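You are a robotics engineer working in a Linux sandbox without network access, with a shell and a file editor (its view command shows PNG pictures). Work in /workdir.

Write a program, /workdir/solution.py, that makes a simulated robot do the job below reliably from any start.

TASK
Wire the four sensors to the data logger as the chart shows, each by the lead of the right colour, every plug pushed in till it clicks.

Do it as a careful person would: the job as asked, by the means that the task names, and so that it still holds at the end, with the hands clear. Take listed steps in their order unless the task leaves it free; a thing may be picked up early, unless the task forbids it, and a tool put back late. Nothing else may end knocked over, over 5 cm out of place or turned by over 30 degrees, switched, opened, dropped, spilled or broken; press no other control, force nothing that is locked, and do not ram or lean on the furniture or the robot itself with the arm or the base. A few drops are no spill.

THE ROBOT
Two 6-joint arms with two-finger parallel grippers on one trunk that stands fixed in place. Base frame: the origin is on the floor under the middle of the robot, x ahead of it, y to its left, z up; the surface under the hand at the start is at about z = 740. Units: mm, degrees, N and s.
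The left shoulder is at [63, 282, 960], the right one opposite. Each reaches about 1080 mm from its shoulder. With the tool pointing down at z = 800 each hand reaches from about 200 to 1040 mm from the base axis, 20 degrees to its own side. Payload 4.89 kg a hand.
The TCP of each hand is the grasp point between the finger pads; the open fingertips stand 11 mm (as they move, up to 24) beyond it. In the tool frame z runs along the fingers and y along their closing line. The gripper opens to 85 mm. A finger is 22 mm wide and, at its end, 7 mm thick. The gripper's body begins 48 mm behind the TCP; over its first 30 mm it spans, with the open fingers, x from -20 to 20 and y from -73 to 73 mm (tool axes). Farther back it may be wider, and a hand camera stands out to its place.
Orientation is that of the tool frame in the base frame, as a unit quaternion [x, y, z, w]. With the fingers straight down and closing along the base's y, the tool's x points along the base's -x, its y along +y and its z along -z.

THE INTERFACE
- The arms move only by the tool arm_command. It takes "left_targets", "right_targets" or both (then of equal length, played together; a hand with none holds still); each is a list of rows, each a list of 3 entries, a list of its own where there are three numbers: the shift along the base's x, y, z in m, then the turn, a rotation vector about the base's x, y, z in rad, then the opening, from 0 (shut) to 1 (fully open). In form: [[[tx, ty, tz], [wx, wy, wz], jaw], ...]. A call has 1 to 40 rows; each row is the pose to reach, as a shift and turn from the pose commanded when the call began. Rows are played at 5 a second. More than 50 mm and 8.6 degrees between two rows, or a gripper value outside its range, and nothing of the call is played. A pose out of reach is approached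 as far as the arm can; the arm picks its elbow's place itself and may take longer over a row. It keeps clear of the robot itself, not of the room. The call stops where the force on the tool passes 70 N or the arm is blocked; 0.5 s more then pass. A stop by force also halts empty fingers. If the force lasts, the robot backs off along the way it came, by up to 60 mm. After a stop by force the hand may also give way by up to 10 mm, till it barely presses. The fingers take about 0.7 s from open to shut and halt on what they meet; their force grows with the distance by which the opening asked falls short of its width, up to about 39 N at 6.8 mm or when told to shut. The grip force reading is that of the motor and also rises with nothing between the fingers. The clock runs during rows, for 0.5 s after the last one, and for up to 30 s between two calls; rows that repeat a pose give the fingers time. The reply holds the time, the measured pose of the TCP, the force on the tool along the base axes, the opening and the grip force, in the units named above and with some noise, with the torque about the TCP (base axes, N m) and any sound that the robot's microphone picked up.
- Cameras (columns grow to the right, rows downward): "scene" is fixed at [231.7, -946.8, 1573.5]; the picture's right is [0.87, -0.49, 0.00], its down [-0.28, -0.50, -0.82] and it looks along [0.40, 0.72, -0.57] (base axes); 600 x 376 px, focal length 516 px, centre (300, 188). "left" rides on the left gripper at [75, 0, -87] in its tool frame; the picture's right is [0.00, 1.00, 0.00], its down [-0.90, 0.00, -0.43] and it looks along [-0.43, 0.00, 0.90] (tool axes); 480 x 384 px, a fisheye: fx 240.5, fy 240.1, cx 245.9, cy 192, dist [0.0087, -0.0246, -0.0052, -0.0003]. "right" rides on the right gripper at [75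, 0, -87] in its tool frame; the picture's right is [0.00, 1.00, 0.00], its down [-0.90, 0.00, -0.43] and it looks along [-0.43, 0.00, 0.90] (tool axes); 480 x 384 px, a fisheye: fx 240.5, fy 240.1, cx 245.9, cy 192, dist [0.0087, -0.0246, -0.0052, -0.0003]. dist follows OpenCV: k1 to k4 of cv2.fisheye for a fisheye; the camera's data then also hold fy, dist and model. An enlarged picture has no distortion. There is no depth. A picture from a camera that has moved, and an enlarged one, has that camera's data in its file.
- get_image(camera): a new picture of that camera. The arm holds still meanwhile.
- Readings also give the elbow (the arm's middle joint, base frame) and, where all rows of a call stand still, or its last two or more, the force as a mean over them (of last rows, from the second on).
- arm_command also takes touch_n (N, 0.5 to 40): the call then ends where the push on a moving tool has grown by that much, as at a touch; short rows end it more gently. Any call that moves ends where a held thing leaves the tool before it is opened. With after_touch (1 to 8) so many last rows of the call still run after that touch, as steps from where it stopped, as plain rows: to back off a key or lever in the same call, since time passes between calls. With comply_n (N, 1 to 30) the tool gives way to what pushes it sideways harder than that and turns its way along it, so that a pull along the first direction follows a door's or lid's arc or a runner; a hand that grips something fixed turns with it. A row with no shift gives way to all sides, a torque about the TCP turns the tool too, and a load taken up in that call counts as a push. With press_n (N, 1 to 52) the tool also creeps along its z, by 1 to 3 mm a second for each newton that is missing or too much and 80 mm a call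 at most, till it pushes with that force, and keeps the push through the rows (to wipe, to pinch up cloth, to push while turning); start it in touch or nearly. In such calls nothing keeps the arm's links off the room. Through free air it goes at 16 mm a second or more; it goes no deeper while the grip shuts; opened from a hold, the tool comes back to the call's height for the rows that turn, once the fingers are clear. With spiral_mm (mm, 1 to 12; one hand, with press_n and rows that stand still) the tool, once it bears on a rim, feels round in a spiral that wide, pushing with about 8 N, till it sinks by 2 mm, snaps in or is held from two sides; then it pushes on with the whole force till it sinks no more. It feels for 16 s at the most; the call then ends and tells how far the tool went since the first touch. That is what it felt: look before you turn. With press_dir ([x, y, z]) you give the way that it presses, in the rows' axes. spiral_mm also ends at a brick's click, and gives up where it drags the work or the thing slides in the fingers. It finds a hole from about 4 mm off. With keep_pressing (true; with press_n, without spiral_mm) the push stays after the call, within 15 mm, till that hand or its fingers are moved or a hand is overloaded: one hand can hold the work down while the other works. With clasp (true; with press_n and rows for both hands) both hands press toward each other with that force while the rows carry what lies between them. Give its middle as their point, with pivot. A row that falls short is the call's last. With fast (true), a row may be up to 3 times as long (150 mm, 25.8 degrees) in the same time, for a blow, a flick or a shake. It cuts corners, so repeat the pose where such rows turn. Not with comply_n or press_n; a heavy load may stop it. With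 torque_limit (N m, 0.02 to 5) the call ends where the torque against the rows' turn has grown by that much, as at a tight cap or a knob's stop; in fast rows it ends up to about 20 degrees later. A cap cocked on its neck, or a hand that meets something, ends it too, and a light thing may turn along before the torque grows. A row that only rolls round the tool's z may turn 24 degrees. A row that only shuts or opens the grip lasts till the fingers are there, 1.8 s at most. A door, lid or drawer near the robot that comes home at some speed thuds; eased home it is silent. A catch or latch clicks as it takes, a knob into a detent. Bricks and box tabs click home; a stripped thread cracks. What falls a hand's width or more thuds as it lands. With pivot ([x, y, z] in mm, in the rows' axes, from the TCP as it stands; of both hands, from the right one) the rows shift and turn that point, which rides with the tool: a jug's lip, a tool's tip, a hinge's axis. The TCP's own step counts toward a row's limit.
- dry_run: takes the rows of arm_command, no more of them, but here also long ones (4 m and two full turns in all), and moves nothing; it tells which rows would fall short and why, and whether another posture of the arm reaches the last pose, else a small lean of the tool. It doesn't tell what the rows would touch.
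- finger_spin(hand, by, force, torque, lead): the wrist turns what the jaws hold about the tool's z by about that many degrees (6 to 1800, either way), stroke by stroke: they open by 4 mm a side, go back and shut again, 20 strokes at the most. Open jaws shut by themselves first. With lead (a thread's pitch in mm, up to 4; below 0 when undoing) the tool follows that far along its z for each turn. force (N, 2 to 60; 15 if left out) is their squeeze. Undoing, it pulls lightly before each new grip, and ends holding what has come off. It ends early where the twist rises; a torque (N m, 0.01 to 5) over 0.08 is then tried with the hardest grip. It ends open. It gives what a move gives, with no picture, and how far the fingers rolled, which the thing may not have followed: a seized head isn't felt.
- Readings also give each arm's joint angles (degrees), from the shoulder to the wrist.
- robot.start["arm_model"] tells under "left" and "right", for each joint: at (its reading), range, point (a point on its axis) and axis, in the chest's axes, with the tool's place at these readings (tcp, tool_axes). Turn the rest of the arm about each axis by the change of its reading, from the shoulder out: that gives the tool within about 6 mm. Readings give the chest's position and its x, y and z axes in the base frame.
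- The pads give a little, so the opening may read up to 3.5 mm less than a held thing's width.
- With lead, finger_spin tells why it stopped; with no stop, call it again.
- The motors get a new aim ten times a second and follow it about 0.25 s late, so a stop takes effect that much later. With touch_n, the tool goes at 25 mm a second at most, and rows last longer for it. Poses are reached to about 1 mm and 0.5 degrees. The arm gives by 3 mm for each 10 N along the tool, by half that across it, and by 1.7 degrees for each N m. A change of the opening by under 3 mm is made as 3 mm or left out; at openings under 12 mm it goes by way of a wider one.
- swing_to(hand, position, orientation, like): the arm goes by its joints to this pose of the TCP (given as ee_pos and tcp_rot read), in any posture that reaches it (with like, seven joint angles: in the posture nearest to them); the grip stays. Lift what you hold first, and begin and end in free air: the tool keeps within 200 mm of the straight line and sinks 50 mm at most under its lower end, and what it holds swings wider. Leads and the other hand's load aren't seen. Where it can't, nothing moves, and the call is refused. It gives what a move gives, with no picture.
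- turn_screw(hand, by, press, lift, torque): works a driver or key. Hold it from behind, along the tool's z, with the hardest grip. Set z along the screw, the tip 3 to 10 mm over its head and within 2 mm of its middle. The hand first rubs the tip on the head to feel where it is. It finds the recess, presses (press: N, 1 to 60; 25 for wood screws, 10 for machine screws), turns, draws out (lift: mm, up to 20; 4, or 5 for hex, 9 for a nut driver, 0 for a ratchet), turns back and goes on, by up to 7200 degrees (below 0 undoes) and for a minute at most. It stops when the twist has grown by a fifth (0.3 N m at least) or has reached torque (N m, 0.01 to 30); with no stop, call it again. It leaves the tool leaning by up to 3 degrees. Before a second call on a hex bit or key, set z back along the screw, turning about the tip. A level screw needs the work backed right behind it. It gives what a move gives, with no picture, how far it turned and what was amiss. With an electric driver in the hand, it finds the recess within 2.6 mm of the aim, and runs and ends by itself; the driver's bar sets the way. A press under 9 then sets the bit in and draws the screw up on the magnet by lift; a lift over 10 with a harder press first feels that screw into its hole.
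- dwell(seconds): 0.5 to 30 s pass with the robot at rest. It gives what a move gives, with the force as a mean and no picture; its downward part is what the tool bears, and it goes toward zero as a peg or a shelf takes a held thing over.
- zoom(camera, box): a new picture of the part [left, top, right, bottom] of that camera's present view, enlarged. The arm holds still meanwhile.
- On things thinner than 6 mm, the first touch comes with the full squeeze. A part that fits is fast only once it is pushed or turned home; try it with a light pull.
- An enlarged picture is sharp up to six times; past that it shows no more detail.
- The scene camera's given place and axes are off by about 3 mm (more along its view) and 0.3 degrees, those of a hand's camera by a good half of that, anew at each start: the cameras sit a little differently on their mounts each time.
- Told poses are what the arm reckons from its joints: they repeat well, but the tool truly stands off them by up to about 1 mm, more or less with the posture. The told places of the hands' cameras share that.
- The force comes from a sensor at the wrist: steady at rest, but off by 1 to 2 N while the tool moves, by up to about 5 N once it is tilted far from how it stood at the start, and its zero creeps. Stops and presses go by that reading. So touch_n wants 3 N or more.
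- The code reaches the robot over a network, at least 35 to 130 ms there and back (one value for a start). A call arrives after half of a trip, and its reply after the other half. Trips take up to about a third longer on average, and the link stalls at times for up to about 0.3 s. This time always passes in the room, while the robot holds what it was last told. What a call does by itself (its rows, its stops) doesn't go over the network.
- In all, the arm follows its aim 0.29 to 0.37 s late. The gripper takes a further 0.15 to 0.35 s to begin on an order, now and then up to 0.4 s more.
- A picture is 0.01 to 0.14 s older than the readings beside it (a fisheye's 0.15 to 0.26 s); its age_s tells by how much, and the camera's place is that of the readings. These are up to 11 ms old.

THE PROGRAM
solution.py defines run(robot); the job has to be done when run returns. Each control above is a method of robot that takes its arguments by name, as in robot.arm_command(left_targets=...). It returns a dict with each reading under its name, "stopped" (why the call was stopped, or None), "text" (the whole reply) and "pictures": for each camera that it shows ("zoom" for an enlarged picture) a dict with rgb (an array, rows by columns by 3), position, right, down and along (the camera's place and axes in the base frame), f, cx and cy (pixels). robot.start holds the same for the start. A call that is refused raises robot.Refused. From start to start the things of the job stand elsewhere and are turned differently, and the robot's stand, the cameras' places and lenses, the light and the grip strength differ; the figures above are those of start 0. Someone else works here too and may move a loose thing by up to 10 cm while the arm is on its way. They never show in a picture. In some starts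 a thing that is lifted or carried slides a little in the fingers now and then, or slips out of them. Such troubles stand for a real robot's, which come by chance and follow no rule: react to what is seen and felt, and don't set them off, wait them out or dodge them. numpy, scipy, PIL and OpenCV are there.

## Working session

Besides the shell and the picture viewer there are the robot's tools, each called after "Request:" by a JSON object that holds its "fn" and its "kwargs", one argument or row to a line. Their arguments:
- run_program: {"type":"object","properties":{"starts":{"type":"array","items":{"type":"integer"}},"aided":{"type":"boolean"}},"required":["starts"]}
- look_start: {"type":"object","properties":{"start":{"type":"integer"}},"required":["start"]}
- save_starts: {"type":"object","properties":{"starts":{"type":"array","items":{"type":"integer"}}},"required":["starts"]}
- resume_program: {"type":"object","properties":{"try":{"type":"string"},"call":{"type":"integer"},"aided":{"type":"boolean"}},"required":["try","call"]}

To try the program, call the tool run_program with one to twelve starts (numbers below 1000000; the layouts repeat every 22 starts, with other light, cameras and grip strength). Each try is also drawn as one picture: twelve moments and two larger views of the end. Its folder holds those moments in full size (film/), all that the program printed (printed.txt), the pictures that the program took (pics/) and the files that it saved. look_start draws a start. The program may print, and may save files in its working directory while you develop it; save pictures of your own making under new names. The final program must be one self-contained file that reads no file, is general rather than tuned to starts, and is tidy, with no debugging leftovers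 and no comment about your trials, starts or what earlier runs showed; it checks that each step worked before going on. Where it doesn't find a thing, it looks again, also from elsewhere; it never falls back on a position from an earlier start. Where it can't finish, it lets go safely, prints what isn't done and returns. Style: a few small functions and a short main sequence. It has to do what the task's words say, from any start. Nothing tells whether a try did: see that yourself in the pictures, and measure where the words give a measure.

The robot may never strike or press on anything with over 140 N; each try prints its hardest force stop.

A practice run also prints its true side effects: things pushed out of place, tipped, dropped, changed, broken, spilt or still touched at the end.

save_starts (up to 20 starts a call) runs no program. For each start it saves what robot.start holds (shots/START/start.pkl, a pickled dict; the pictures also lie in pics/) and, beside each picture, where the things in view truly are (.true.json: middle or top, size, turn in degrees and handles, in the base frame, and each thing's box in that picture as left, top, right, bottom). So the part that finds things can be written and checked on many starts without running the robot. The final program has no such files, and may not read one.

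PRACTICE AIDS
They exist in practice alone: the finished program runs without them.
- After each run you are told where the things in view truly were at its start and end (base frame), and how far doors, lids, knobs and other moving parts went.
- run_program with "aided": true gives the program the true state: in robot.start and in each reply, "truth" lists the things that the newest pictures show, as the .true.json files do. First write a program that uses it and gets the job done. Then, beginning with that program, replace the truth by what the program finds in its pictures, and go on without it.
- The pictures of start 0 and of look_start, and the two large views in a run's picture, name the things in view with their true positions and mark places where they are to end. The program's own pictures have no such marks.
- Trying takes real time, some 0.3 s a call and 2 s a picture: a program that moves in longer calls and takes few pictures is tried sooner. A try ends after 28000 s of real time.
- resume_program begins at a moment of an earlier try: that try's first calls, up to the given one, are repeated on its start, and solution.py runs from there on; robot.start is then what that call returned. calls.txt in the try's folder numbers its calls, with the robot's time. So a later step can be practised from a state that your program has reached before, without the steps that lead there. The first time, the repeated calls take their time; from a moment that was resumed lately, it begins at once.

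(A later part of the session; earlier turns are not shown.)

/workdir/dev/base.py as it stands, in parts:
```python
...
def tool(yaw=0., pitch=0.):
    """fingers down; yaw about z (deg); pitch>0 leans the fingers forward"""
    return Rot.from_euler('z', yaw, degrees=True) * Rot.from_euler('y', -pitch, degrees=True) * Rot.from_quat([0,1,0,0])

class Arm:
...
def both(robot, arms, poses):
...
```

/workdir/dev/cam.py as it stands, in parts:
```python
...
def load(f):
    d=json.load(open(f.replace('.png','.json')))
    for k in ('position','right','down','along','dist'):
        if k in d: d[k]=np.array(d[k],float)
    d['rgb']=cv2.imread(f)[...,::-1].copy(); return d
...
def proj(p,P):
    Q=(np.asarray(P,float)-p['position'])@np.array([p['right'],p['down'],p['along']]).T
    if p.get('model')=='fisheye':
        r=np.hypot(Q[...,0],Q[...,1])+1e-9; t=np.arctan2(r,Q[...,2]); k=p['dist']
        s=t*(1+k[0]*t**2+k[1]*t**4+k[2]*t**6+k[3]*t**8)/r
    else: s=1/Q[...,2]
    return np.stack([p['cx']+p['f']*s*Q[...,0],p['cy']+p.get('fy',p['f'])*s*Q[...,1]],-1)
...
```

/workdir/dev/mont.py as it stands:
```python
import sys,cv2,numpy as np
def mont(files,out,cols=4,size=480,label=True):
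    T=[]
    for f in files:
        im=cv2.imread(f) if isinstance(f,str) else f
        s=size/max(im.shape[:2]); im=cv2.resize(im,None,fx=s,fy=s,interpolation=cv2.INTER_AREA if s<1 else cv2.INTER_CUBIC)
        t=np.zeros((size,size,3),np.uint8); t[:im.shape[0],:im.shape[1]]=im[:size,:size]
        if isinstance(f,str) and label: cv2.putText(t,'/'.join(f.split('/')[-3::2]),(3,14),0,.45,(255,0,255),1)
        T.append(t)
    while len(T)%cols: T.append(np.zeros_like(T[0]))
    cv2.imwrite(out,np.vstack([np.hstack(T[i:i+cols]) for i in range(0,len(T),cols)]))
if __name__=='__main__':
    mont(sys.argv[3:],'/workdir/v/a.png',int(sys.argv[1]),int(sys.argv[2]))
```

View /workdir/v/a.png

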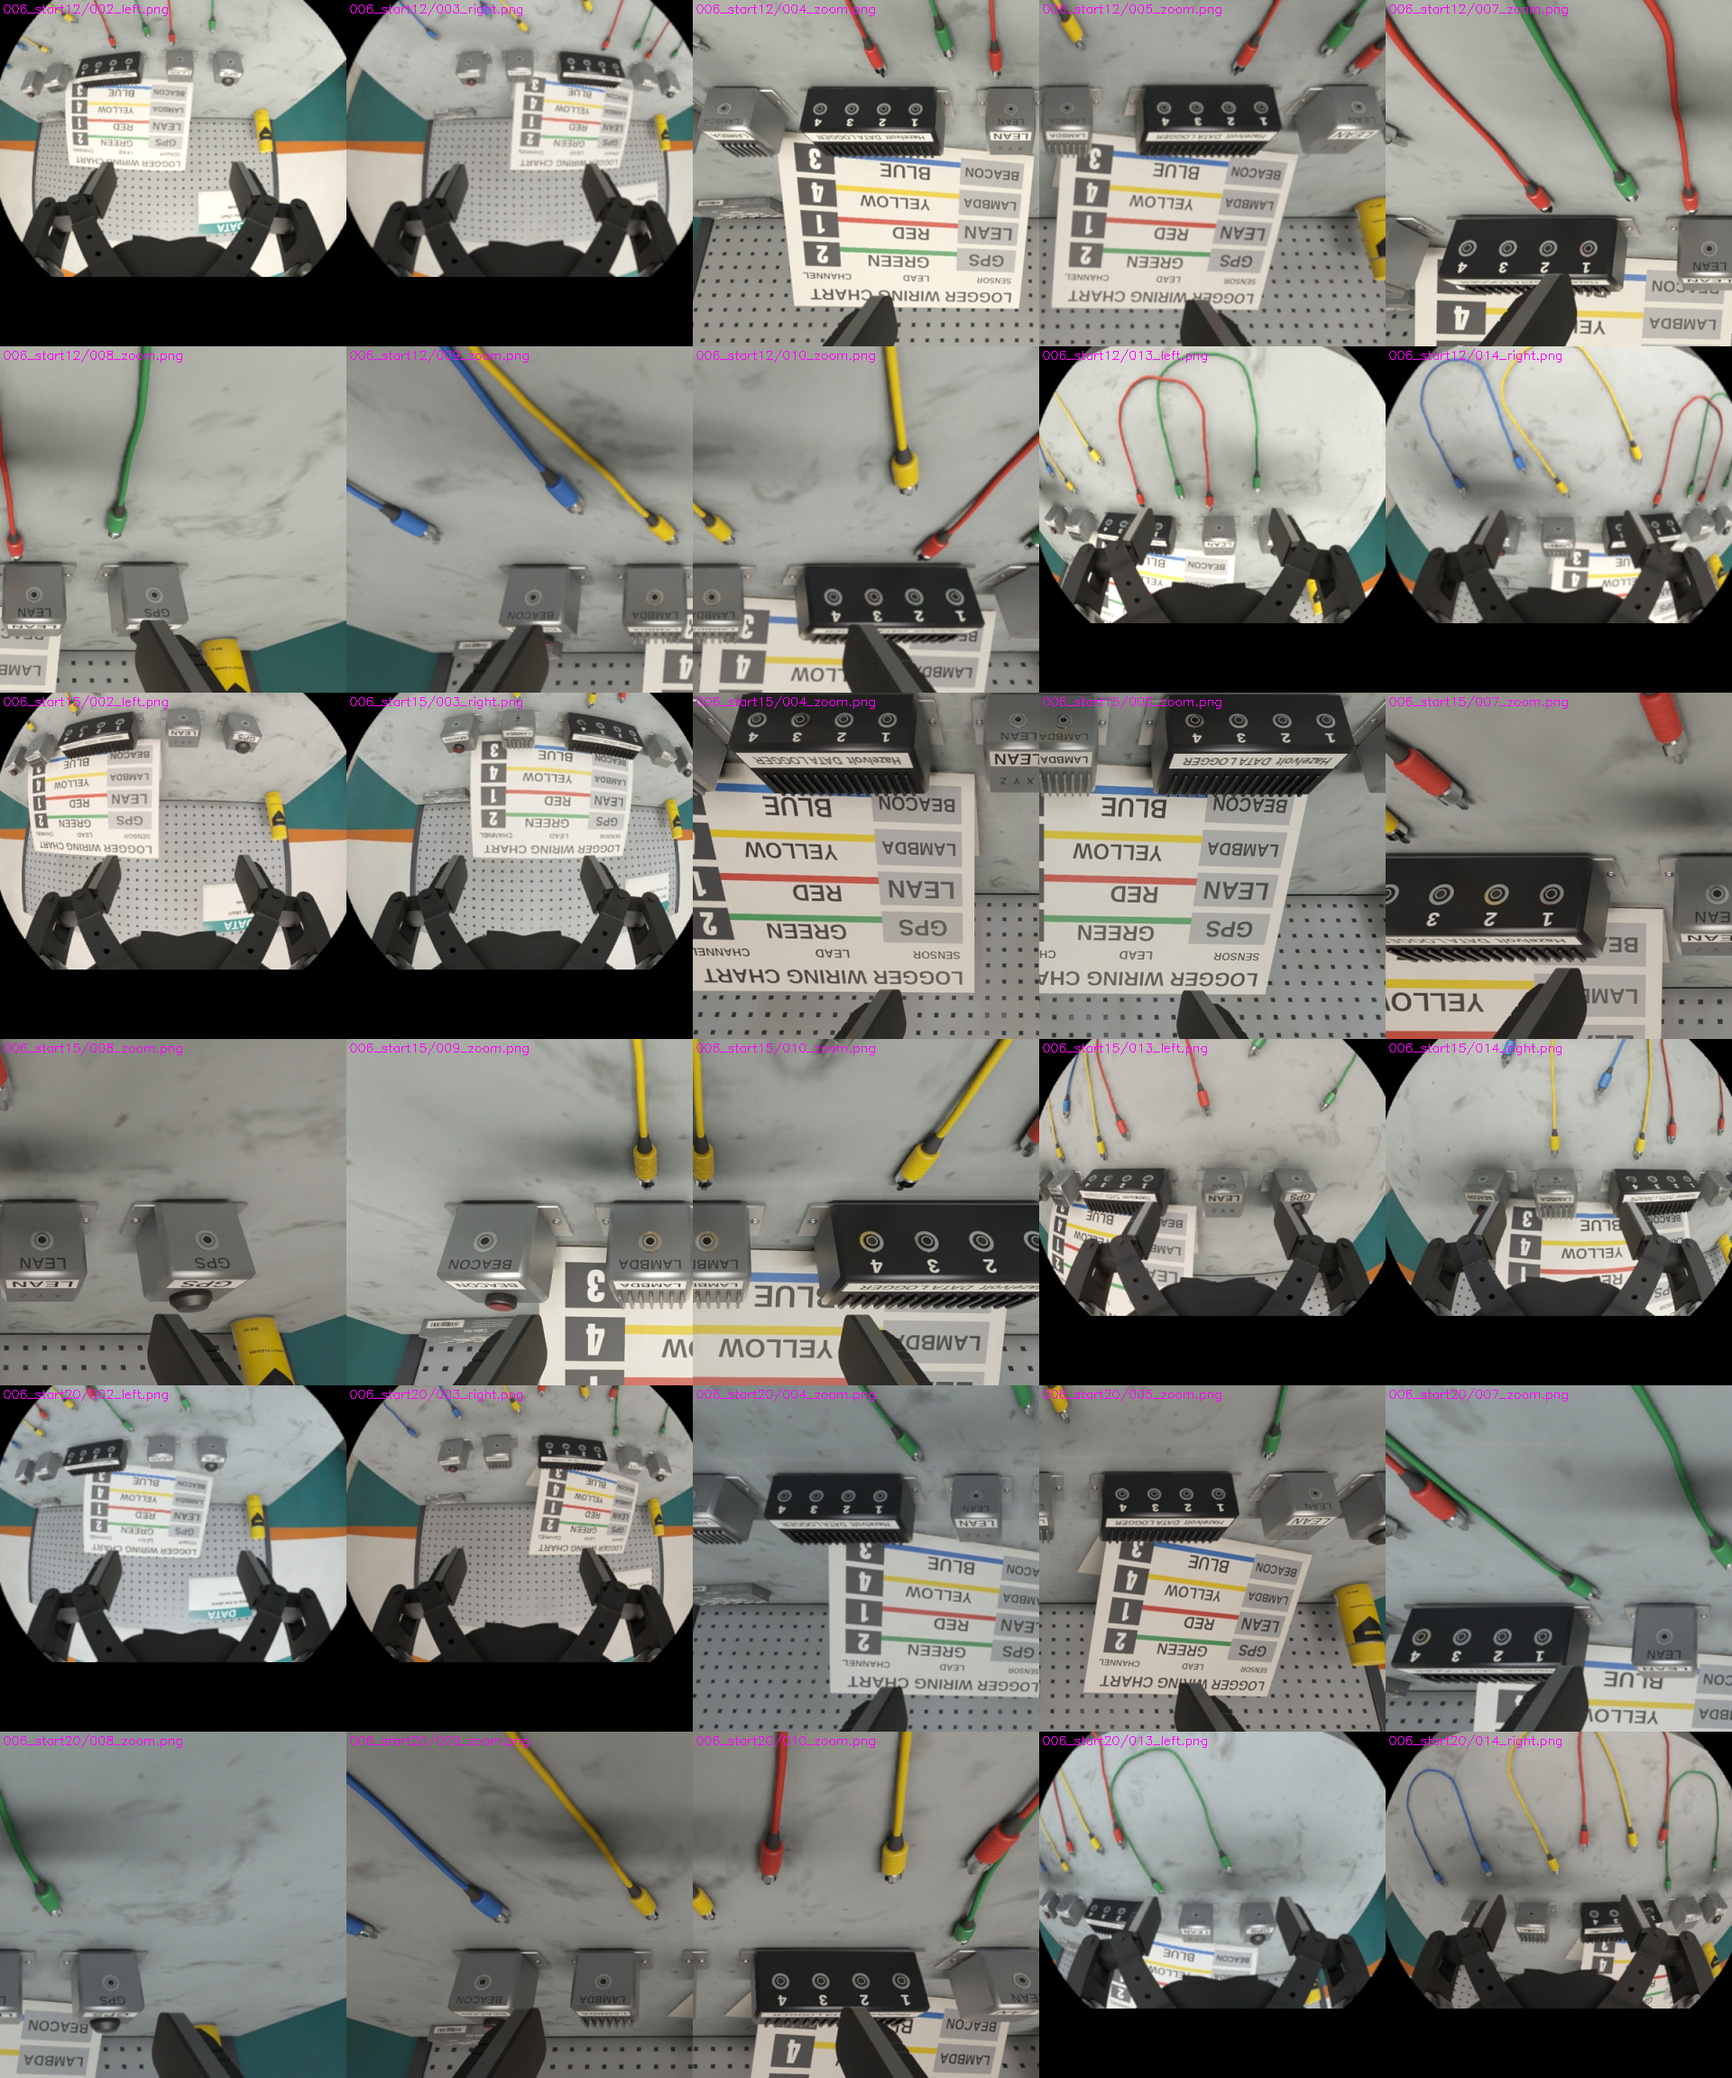

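```bash
cd /workdir; cat > dev/e3.py <<'E'
def run(robot):
    A=[Arm(robot,'left'),Arm(robot,'right')]
    both(robot,A,[([780,s*170,1140],tool(0,28)) for s in (1,-1)])
    robot.zoom(camera='left',box=[60,50,280,250]); robot.zoom(camera='right',box=[212,50,432,250])
    both(robot,A,[([690,s*190,900],tool(0,48)) for s in (1,-1)])
    for h in ('left','right'):
        robot.zoom(camera=h,box=[65,110,265,200]); robot.zoom(camera=h,box=[227,110,427,200])
    both(robot,A,[([680,s*190,950],tool(0,5)) for s in (1,-1)])
    robot.get_image(camera='left'); robot.get_image(camera='right')
E
cat dev/base.py dev/e3.py > solution.py
```

```text
(no output)
```

Request:
{"fn": "run_program", "kwargs": {
  "starts": [22,23,24,25,26,27,28,29,30,31,32]
}}

```text
start 22: the program ran to its end; ended at 7 s after 11 calls; force stops 0; side effects: none; picture: runs/007_start22/film.png
truly, at the start (base frame, mm): green lead middle [574.0, 156.0, 742.0]; green plug middle [684.0, 269.0, 747.0], turned -67.0 degrees; green plug middle [717.0, 149.0, 747.0], turned -63.0 degrees; red lead middle [617.0, 45.0, 745.0]; red plug middle [761.0, 75.0, 747.0], turned -101.0 degrees; red plug middle [743.0, -31.0, 747.0], turned -98.0 degrees; yellow lead middle [664.0, -41.0, 743.0]; yellow plug middle [817.0, -23.0, 747.0], turned -111.0 degrees; yellow plug middle [767.0, -154.0, 747.0], turned -110.0 degrees; blue lead middle [623.0, -273.0, 743.0]; blue plug middle [768.0, -223.0, 747.0], turned -98.0 degrees; blue plug middle [748.0, -362.0, 747.0], turned -98.0 degrees
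truly, at the end (base frame, mm): green lead middle [574.0, 156.0, 742.0]; green plug middle [684.0, 269.0, 747.0], turned -67.0 degrees; green plug middle [717.0, 149.0, 747.0], turned -63.0 degrees; red lead middle [617.0, 45.0, 745.0]; red plug middle [761.0, 75.0, 747.0], turned -101.0 degrees; red plug middle [743.0, -31.0, 747.0], turned -98.0 degrees; yellow lead middle [664.0, -41.0, 743.0]; yellow plug middle [817.0, -23.0, 747.0], turned -111.0 degrees; yellow plug middle [767.0, -154.0, 747.0], turned -110.0 degrees; blue lead middle [623.0, -273.0, 743.0]; blue plug middle [768.0, -223.0, 747.0], turned -98.0 degrees; blue plug middle [748.0, -362.0, 747.0], turned -98.0 degrees

start 23: the program ran to its end; ended at 7 s after 11 calls; force stops 0; side effects: none; picture: runs/007_start23/film.png
truly, at the start (base frame, mm): green lead middle [635.0, 199.0, 743.0]; green plug middle [765.0, 282.0, 747.0], turned -84.0 degrees; green plug middle [778.0, 142.0, 747.0], turned -84.0 degrees; red lead middle [578.0, -83.0, 744.0]; red plug middle [721.0, -20.0, 747.0], turned -92.0 degrees; red plug middle [709.0, -160.0, 747.0], turned -95.0 degrees; yellow lead middle [600.0, -183.0, 744.0]; yellow plug middle [733.0, -115.0, 747.0], turned -87.0 degrees; yellow plug middle [742.0, -254.0, 747.0], turned -95.0 degrees; blue lead middle [622.0, -234.0, 743.0]; blue plug middle [784.0, -212.0, 747.0], turned -110.0 degrees; blue plug middle [718.0, -338.0, 747.0], turned -102.0 degrees
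truly, at the end (base frame, mm): green lead middle [635.0, 199.0, 743.0]; green plug middle [765.0, 282.0, 747.0], turned -84.0 degrees; green plug middle [778.0, 142.0, 747.0], turned -84.0 degrees; red lead middle [578.0, -83.0, 744.0]; red plug middle [721.0, -20.0, 747.0], turned -92.0 degrees; red plug middle [709.0, -160.0, 747.0], turned -95.0 degrees; yellow lead middle [600.0, -183.0, 744.0]; yellow plug middle [733.0, -115.0, 747.0], turned -87.0 degrees; yellow plug middle [742.0, -254.0, 747.0], turned -95.0 degrees; blue lead middle [622.0, -234.0, 743.0]; blue plug middle [784.0, -212.0, 747.0], turned -110.0 degrees; blue plug middle [718.0, -338.0, 747.0], turned -102.0 degrees

start 24: the program ran to its end; ended at 8 s after 11 calls; force stops 0; side effects: none; picture: runs/007_start24/film.png
truly, at the start (base frame, mm): green lead middle [592.0, 157.0, 743.0]; green plug middle [710.0, 226.0, 747.0], turned -76.0 degrees; green plug middle [744.0, 90.0, 747.0], turned -76.0 degrees; red lead middle [512.0, 47.0, 744.0]; red plug middle [664.0, 72.0, 747.0], turned -108.0 degrees; red plug middle [620.0, -62.0, 747.0], turned -108.0 degrees; yellow lead middle [554.0, -69.0, 743.0]; yellow plug middle [700.0, -22.0, 747.0], turned -99.0 degrees; yellow plug middle [678.0, -160.0, 747.0], turned -99.0 degrees; blue lead middle [533.0, -338.0, 743.0]; blue plug middle [641.0, -229.0, 747.0], turned -72.0 degrees; blue plug middle [685.0, -362.0, 747.0], turned -72.0 degrees
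truly, at the end (base frame, mm): green lead middle [592.0, 157.0, 743.0]; green plug middle [710.0, 226.0, 747.0], turned -76.0 degrees; green plug middle [744.0, 90.0, 747.0], turned -76.0 degrees; red lead middle [512.0, 47.0, 744.0]; red plug middle [664.0, 72.0, 747.0], turned -108.0 degrees; red plug middle [620.0, -62.0, 747.0], turned -108.0 degrees; yellow lead middle [554.0, -69.0, 743.0]; yellow plug middle [700.0, -22.0, 747.0], turned -99.0 degrees; yellow plug middle [678.0, -160.0, 747.0], turned -99.0 degrees; blue lead middle [533.0, -338.0, 743.0]; blue plug middle [641.0, -229.0, 747.0], turned -72.0 degrees; blue plug middle [685.0, -362.0, 747.0], turned -72.0 degrees; wiring chart middle [1068.0, -10.0, 873.0], turned -71.0 degrees

start 25: the program ran to its end; ended at 7 s after 11 calls; force stops 0; side effects: none; picture: runs/007_start25/film.png
truly, at the start (base frame, mm): green lead middle [580.0, 276.0, 743.0]; green plug middle [686.0, 388.0, 747.0], turned -70.0 degrees; green plug middle [733.0, 256.0, 747.0], turned -70.0 degrees; red lead middle [619.0, 99.0, 743.0]; red plug middle [730.0, 203.0, 747.0], turned -74.0 degrees; red plug middle [772.0, 69.0, 747.0], turned -75.0 degrees; yellow lead middle [628.0, 81.0, 744.0]; yellow plug middle [783.0, 136.0, 747.0], turned -92.0 degrees; yellow plug middle [744.0, -4.0, 747.0], turned -95.0 degrees; blue lead middle [637.0, -192.0, 743.0]; blue plug middle [790.0, -177.0, 747.0], turned -112.0 degrees; blue plug middle [738.0, -307.0, 747.0], turned -111.0 degrees
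truly, at the end (base frame, mm): green lead middle [580.0, 276.0, 743.0]; green plug middle [686.0, 388.0, 747.0], turned -70.0 degrees; green plug middle [733.0, 256.0, 747.0], turned -70.0 degrees; red lead middle [619.0, 99.0, 743.0]; red plug middle [730.0, 203.0, 747.0], turned -74.0 degrees; red plug middle [772.0, 69.0, 747.0], turned -75.0 degrees; yellow lead middle [628.0, 81.0, 744.0]; yellow plug middle [783.0, 136.0, 747.0], turned -92.0 degrees; yellow plug middle [744.0, -4.0, 747.0], turned -95.0 degrees; blue lead middle [637.0, -192.0, 743.0]; blue plug middle [790.0, -177.0, 747.0], turned -112.0 degrees; blue plug middle [738.0, -307.0, 747.0], turned -111.0 degrees; wiring chart middle [1086.0, 32.0, 873.0], turned -86.0 degrees

start 26: the program ran to its end; ended at 7 s after 11 calls; force stops 0; side effects: none; picture: runs/007_start26/film.png
truly, at the start (base frame, mm): green lead middle [555.0, 245.0, 741.0]; green plug middle [687.0, 324.0, 747.0], turned -86.0 degrees; green plug middle [694.0, 184.0, 747.0], turned -86.0 degrees; red lead middle [635.0, 183.0, 744.0]; red plug middle [788.0, 204.0, 747.0], turned -110.0 degrees; red plug middle [741.0, 72.0, 747.0], turned -109.0 degrees; yellow lead middle [682.0, 94.0, 743.0]; yellow plug middle [834.0, 74.0, 747.0], turned -125.0 degrees; yellow plug middle [753.0, -41.0, 747.0], turned -125.0 degrees; blue lead middle [649.0, -233.0, 743.0]; blue plug middle [785.0, -162.0, 747.0], turned -90.0 degrees; blue plug middle [786.0, -302.0, 747.0], turned -90.0 degrees
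truly, at the end (base frame, mm): green lead middle [555.0, 245.0, 741.0]; green plug middle [687.0, 324.0, 747.0], turned -86.0 degrees; green plug middle [694.0, 184.0, 747.0], turned -86.0 degrees; red lead middle [635.0, 183.0, 744.0]; red plug middle [788.0, 204.0, 747.0], turned -110.0 degrees; red plug middle [741.0, 72.0, 747.0], turned -109.0 degrees; yellow lead middle [682.0, 94.0, 743.0]; yellow plug middle [834.0, 74.0, 747.0], turned -125.0 degrees; yellow plug middle [753.0, -41.0, 747.0], turned -125.0 degrees; blue lead middle [649.0, -233.0, 743.0]; blue plug middle [785.0, -162.0, 747.0], turned -90.0 degrees; blue plug middle [786.0, -302.0, 747.0], turned -90.0 degrees

start 27: the program ran to its end; ended at 7 s after 11 calls; force stops 0; side effects: none; picture: runs/007_start27/film.png
truly, at the start (base frame, mm): green lead middle [656.0, 303.0, 743.0]; green plug middle [810.0, 304.0, 747.0], turned -117.0 degrees; green plug middle [747.0, 179.0, 747.0], turned -117.0 degrees; red lead middle [675.0, 90.0, 743.0]; red plug middle [822.0, 132.0, 747.0], turned -101.0 degrees; red plug middle [796.0, -5.0, 747.0], turned -101.0 degrees; yellow lead middle [693.0, -144.0, 744.0]; yellow plug middle [821.0, -60.0, 747.0], turned -84.0 degrees; yellow plug middle [836.0, -199.0, 747.0], turned -84.0 degrees; blue lead middle [668.0, -199.0, 743.0]; blue plug middle [808.0, -136.0, 747.0], turned -93.0 degrees; blue plug middle [801.0, -276.0, 747.0], turned -93.0 degrees
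truly, at the end (base frame, mm): green lead middle [656.0, 303.0, 743.0]; green plug middle [810.0, 304.0, 747.0], turned -117.0 degrees; green plug middle [747.0, 179.0, 747.0], turned -117.0 degrees; red lead middle [675.0, 90.0, 743.0]; red plug middle [822.0, 132.0, 747.0], turned -101.0 degrees; red plug middle [796.0, -5.0, 747.0], turned -101.0 degrees; yellow lead middle [693.0, -144.0, 744.0]; yellow plug middle [821.0, -60.0, 747.0], turned -84.0 degrees; yellow plug middle [836.0, -199.0, 747.0], turned -84.0 degrees; blue lead middle [668.0, -199.0, 743.0]; blue plug middle [808.0, -136.0, 747.0], turned -93.0 degrees; blue plug middle [801.0, -276.0, 747.0], turned -93.0 degrees

start 28: the program ran to its end; ended at 7 s after 11 calls; force stops 0; side effects: none; picture: runs/007_start28/film.png
truly, at the start (base frame, mm): green lead middle [573.0, 259.0, 743.0]; green plug middle [697.0, 349.0, 747.0], turned -81.0 degrees; green plug middle [719.0, 211.0, 747.0], turned -81.0 degrees; red lead middle [571.0, 28.0, 744.0]; red plug middle [661.0, 149.0, 747.0], turned -64.0 degrees; red plug middle [729.0, 22.0, 747.0], turned -72.0 degrees; yellow lead middle [569.0, 12.0, 743.0]; yellow plug middle [697.0, 99.0, 747.0], turned -82.0 degrees; yellow plug middle [712.0, -41.0, 747.0], turned -83.0 degrees; blue lead middle [547.0, -366.0, 743.0]; blue plug middle [631.0, -238.0, 747.0], turned -61.0 degrees; blue plug middle [700.0, -359.0, 747.0], turned -60.0 degrees
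truly, at the end (base frame, mm): green lead middle [573.0, 259.0, 743.0]; green plug middle [697.0, 349.0, 747.0], turned -81.0 degrees; green plug middle [719.0, 211.0, 747.0], turned -81.0 degrees; red lead middle [571.0, 28.0, 744.0]; red plug middle [661.0, 149.0, 747.0], turned -64.0 degrees; red plug middle [729.0, 22.0, 747.0], turned -72.0 degrees; yellow lead middle [569.0, 12.0, 743.0]; yellow plug middle [697.0, 99.0, 747.0], turned -82.0 degrees; yellow plug middle [712.0, -41.0, 747.0], turned -83.0 degrees; blue lead middle [547.0, -366.0, 743.0]; blue plug middle [631.0, -238.0, 747.0], turned -61.0 degrees; blue plug middle [700.0, -359.0, 747.0], turned -60.0 degrees; wiring chart middle [1001.0, -2.0, 873.0], turned -88.0 degrees

start 29: the program ran to its end; ended at 7 s after 11 calls; force stops 0; side effects: none; picture: runs/007_start29/film.png
truly, at the start (base frame, mm): green lead middle [644.0, 376.0, 743.0]; green plug middle [796.0, 401.0, 747.0], turned -108.0 degrees; green plug middle [753.0, 268.0, 747.0], turned -108.0 degrees; red lead middle [588.0, 56.0, 743.0]; red plug middle [710.0, 149.0, 747.0], turned -80.0 degrees; red plug middle [735.0, 12.0, 747.0], turned -80.0 degrees; yellow lead middle [589.0, -151.0, 743.0]; yellow plug middle [689.0, -36.0, 747.0], turned -74.0 degrees; yellow plug middle [742.0, -167.0, 747.0], turned -69.0 degrees; blue lead middle [521.0, -164.0, 741.0]; blue plug middle [656.0, -94.0, 747.0], turned -90.0 degrees; blue plug middle [657.0, -224.0, 747.0], turned -81.0 degrees
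truly, at the end (base frame, mm): green lead middle [644.0, 376.0, 743.0]; green plug middle [796.0, 401.0, 747.0], turned -108.0 degrees; green plug middle [753.0, 268.0, 747.0], turned -108.0 degrees; red lead middle [588.0, 56.0, 743.0]; red plug middle [710.0, 149.0, 747.0], turned -80.0 degrees; red plug middle [735.0, 12.0, 747.0], turned -80.0 degrees; yellow lead middle [589.0, -151.0, 743.0]; yellow plug middle [689.0, -36.0, 747.0], turned -74.0 degrees; yellow plug middle [742.0, -167.0, 747.0], turned -69.0 degrees; blue lead middle [521.0, -164.0, 741.0]; blue plug middle [656.0, -94.0, 747.0], turned -90.0 degrees; blue plug middle [657.0, -224.0, 747.0], turned -81.0 degrees; wiring chart middle [1091.0, 83.0, 873.0], turned -71.0 degrees

start 30: the program ran to its end; ended at 7 s after 11 calls; force stops 0; side effects: none; picture: runs/007_start30/film.png
truly, at the start (base frame, mm): green lead middle [647.0, 264.0, 743.0]; green plug middle [774.0, 351.0, 747.0], turned -83.0 degrees; green plug middle [791.0, 212.0, 747.0], turned -83.0 degrees; red lead middle [635.0, 87.0, 743.0]; red plug middle [765.0, 169.0, 747.0], turned -85.0 degrees; red plug middle [778.0, 29.0, 747.0], turned -85.0 degrees; yellow lead middle [670.0, -114.0, 743.0]; yellow plug middle [784.0, -24.0, 747.0], turned -84.0 degrees; yellow plug middle [825.0, -161.0, 747.0], turned -80.0 degrees; blue lead middle [643.0, -148.0, 744.0]; blue plug middle [789.0, -96.0, 747.0], turned -94.0 degrees; blue plug middle [769.0, -234.0, 747.0], turned -98.0 degrees
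truly, at the end (base frame, mm): green lead middle [647.0, 264.0, 743.0]; green plug middle [774.0, 351.0, 747.0], turned -83.0 degrees; green plug middle [791.0, 212.0, 747.0], turned -83.0 degrees; red lead middle [635.0, 87.0, 743.0]; red plug middle [765.0, 169.0, 747.0], turned -85.0 degrees; red plug middle [778.0, 29.0, 747.0], turned -85.0 degrees; yellow lead middle [670.0, -114.0, 743.0]; yellow plug middle [784.0, -24.0, 747.0], turned -84.0 degrees; yellow plug middle [825.0, -161.0, 747.0], turned -80.0 degrees; blue lead middle [643.0, -148.0, 744.0]; blue plug middle [789.0, -96.0, 747.0], turned -94.0 degrees; blue plug middle [769.0, -234.0, 747.0], turned -98.0 degrees; wiring chart middle [1109.0, 128.0, 873.0], turned -103.0 degrees

start 31: the program ran to its end; ended at 7 s after 11 calls; force stops 0; side effects: none; picture: runs/007_start31/film.png
truly, at the start (base frame, mm): green lead middle [609.0, 272.0, 744.0]; green plug middle [763.0, 277.0, 747.0], turned -119.0 degrees; green plug middle [693.0, 135.0, 747.0], turned -119.0 degrees; red lead middle [590.0, 127.0, 743.0]; red plug middle [718.0, 223.0, 747.0], turned -81.0 degrees; red plug middle [730.0, 81.0, 747.0], turned -81.0 degrees; yellow lead middle [604.0, -85.0, 743.0]; yellow plug middle [714.0, 22.0, 747.0], turned -73.0 degrees; yellow plug middle [755.0, -111.0, 747.0], turned -73.0 degrees; blue lead middle [496.0, -211.0, 737.0]; blue plug middle [630.0, -132.0, 748.0], turned -84.0 degrees; blue plug middle [633.0, -277.0, 747.0], turned -89.0 degrees
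truly, at the end (base frame, mm): green lead middle [609.0, 272.0, 744.0]; green plug middle [763.0, 277.0, 747.0], turned -119.0 degrees; green plug middle [693.0, 135.0, 747.0], turned -119.0 degrees; red lead middle [590.0, 127.0, 743.0]; red plug middle [718.0, 223.0, 747.0], turned -81.0 degrees; red plug middle [730.0, 81.0, 747.0], turned -81.0 degrees; yellow lead middle [604.0, -85.0, 743.0]; yellow plug middle [714.0, 22.0, 747.0], turned -73.0 degrees; yellow plug middle [755.0, -111.0, 747.0], turned -73.0 degrees; blue lead middle [496.0, -211.0, 737.0]; blue plug middle [630.0, -132.0, 748.0], turned -84.0 degrees; blue plug middle [633.0, -277.0, 747.0], turned -89.0 degrees; wiring chart middle [1064.0, -80.0, 873.0], turned -100.0 degrees

start 32: the program ran to its end; ended at 7 s after 11 calls; force stops 0; side effects: none; picture: runs/007_start32/film.png
truly, at the start (base frame, mm): green lead middle [637.0, 300.0, 744.0]; green plug middle [753.0, 403.0, 747.0], turned -76.0 degrees; green plug middle [785.0, 269.0, 747.0], turned -77.0 degrees; red lead middle [636.0, 177.0, 745.0]; red plug middle [798.0, 165.0, 747.0], turned -118.0 degrees; red plug middle [706.0, 43.0, 747.0], turned -122.0 degrees; yellow lead middle [656.0, 31.0, 743.0]; yellow plug middle [794.0, 98.0, 747.0], turned -95.0 degrees; yellow plug middle [790.0, -46.0, 747.0], turned -94.0 degrees; blue lead middle [588.0, -225.0, 742.0]; blue plug middle [715.0, -140.0, 747.0], turned -84.0 degrees; blue plug middle [731.0, -279.0, 747.0], turned -84.0 degrees
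truly, at the end (base frame, mm): green lead middle [637.0, 300.0, 744.0]; green plug middle [753.0, 403.0, 747.0], turned -76.0 degrees; green plug middle [785.0, 269.0, 747.0], turned -77.0 degrees; red lead middle [636.0, 177.0, 745.0]; red plug middle [798.0, 165.0, 747.0], turned -118.0 degrees; red plug middle [706.0, 43.0, 747.0], turned -122.0 degrees; yellow lead middle [656.0, 31.0, 743.0]; yellow plug middle [794.0, 98.0, 747.0], turned -95.0 degrees; yellow plug middle [790.0, -46.0, 747.0], turned -94.0 degrees; blue lead middle [588.0, -225.0, 742.0]; blue plug middle [715.0, -140.0, 747.0], turned -84.0 degrees; blue plug middle [731.0, -279.0, 747.0], turned -84.0 degrees
```

```bash
cd /workdir; ls runs/007_start22/pics/*.png; python3 dev/mont.py 6 320 $(for s in 22 24 28 29 31; do ls runs/007_start$s/pics/*zoom.png; done)
```

```text
runs/007_start22/pics/000_left.png
runs/007_start22/pics/000_right.png
runs/007_start22/pics/000_scene.png
runs/007_start22/pics/002_zoom.png
runs/007_start22/pics/003_zoom.png
runs/007_start22/pics/005_zoom.png
runs/007_start22/pics/006_zoom.png
runs/007_start22/pics/007_zoom.png
runs/007_start22/pics/008_zoom.png
runs/007_start22/pics/011_left.png
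runs/007_start22/pics/012_right.png
```

View /workdir/v/a.png

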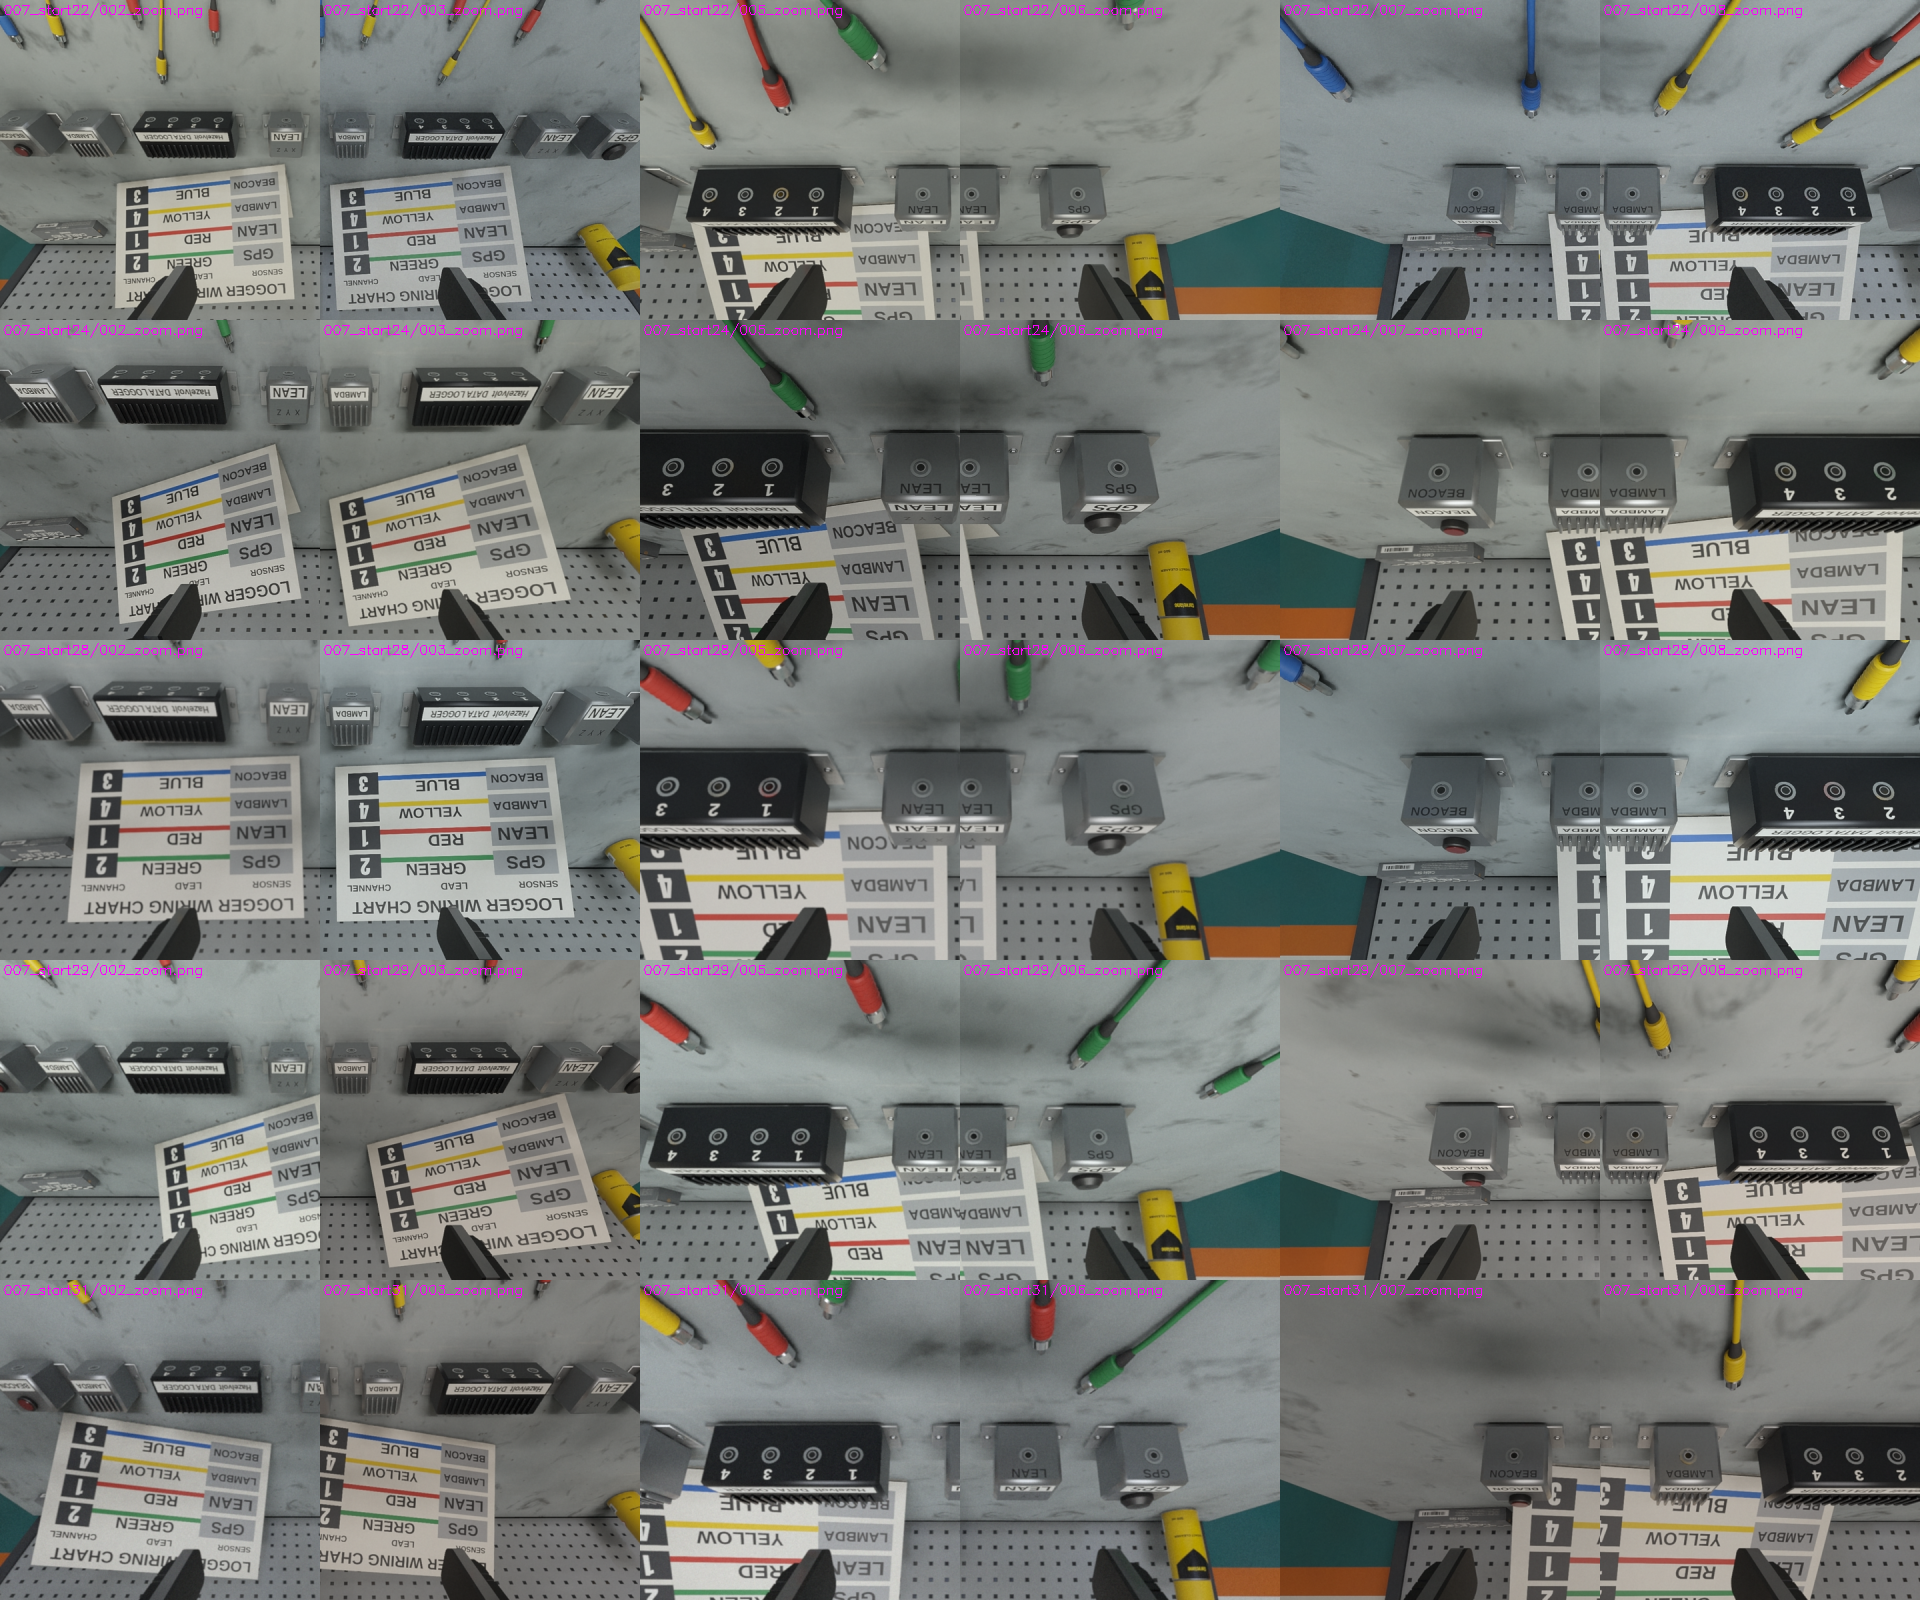

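```bash
cd /workdir; python3 - <<'E'
import sys,glob; sys.path.insert(0,'dev')
from cam import *
import PIL; print(PIL.__version__)
from PIL import ImageFont, features
print(features.check('freetype2'), ImageFont.load_default(20))
S={}
for i in range(24):
  for h in('left','right'):
    p=load(f'shots/{i}/pics/000_{h}.png'); T=json.load(open(f'shots/{i}/pics/000_{h}.true.json'))['things']
    rgb=p['rgb'].astype(np.float32)+1; g=rgb.mean(2); m=g>np.median(g)
    wb=np.median(rgb[m]/g[m][:,None],0); hsv=cv2.cvtColor(rgb/wb/255,cv2.COLOR_RGB2HSV); tb=np.percentile(g,75)
    for t in T:
        if 'plug' in t['name'] and 'box' in t:
            u,v=proj(p,t['centre']).round().astype(int)
            if 60<u<420:
                w=hsv[v-4:v+5,u-3:u+4].reshape(-1,3); k=np.argsort(-w[:,1]*w[:,2])[5]
                S.setdefault(t['name'],[]).append([(w[k,0]+60)%360-60,w[k,1],w[k,2]*255/tb,w[k,1]*w[k,2]*255/tb])
for k,v in S.items(): print(k,len(v),np.percentile(v,[0,5,50,95,100],axis=0).T.round(2).tolist())
E
python3 - <<'E'
import sys; sys.path.insert(0,'/workdir/dev')
from cam import *
p=load('/workdir/runs/007_start28/pics/003_zoom.png'); a=cv2.resize(p['rgb'][::-1,::-1],None,fx=2,fy=2,interpolation=cv2.INTER_CUBIC)
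p=load('/workdir/runs/006_start15/pics/002_left.png'); b=cv2.resize(p['rgb'][240:360,260:380][::-1,::-1],None,fx=8,fy=8,interpolation=cv2.INTER_CUBIC)
cv2.imwrite('/workdir/v/a.png',np.hstack([a,b])[...,::-1])
E
```

```text
12.3.0
True <PIL.ImageFont.FreeTypeFont object at 0x7f219ef85be0>
green plug 62 [[128.86, 130.7, 134.12, 137.52, 138.63], [0.34, 0.36, 0.44, 0.49, 0.51], [0.71, 0.76, 0.89, 1.0, 1.01], [0.32, 0.34, 0.38, 0.42, 0.42]]
red plug 82 [[2.68, 3.47, 5.0, 6.27, 7.06], [0.39, 0.51, 0.61, 0.66, 0.69], [1.01, 1.04, 1.13, 1.24, 1.33], [0.41, 0.6, 0.68, 0.78, 0.82]]
yellow plug 82 [[48.59, 49.05, 50.24, 51.35, 51.78], [0.46, 0.49, 0.72, 0.81, 0.84], [1.09, 1.14, 1.25, 1.36, 1.41], [0.55, 0.62, 0.9, 1.07, 1.11]]
blue plug 63 [[212.2, 212.55, 215.33, 217.33, 219.37], [0.39, 0.46, 0.56, 0.62, 0.63], [0.79, 0.94, 1.1, 1.22, 1.25], [0.44, 0.48, 0.62, 0.7, 0.71]]
```

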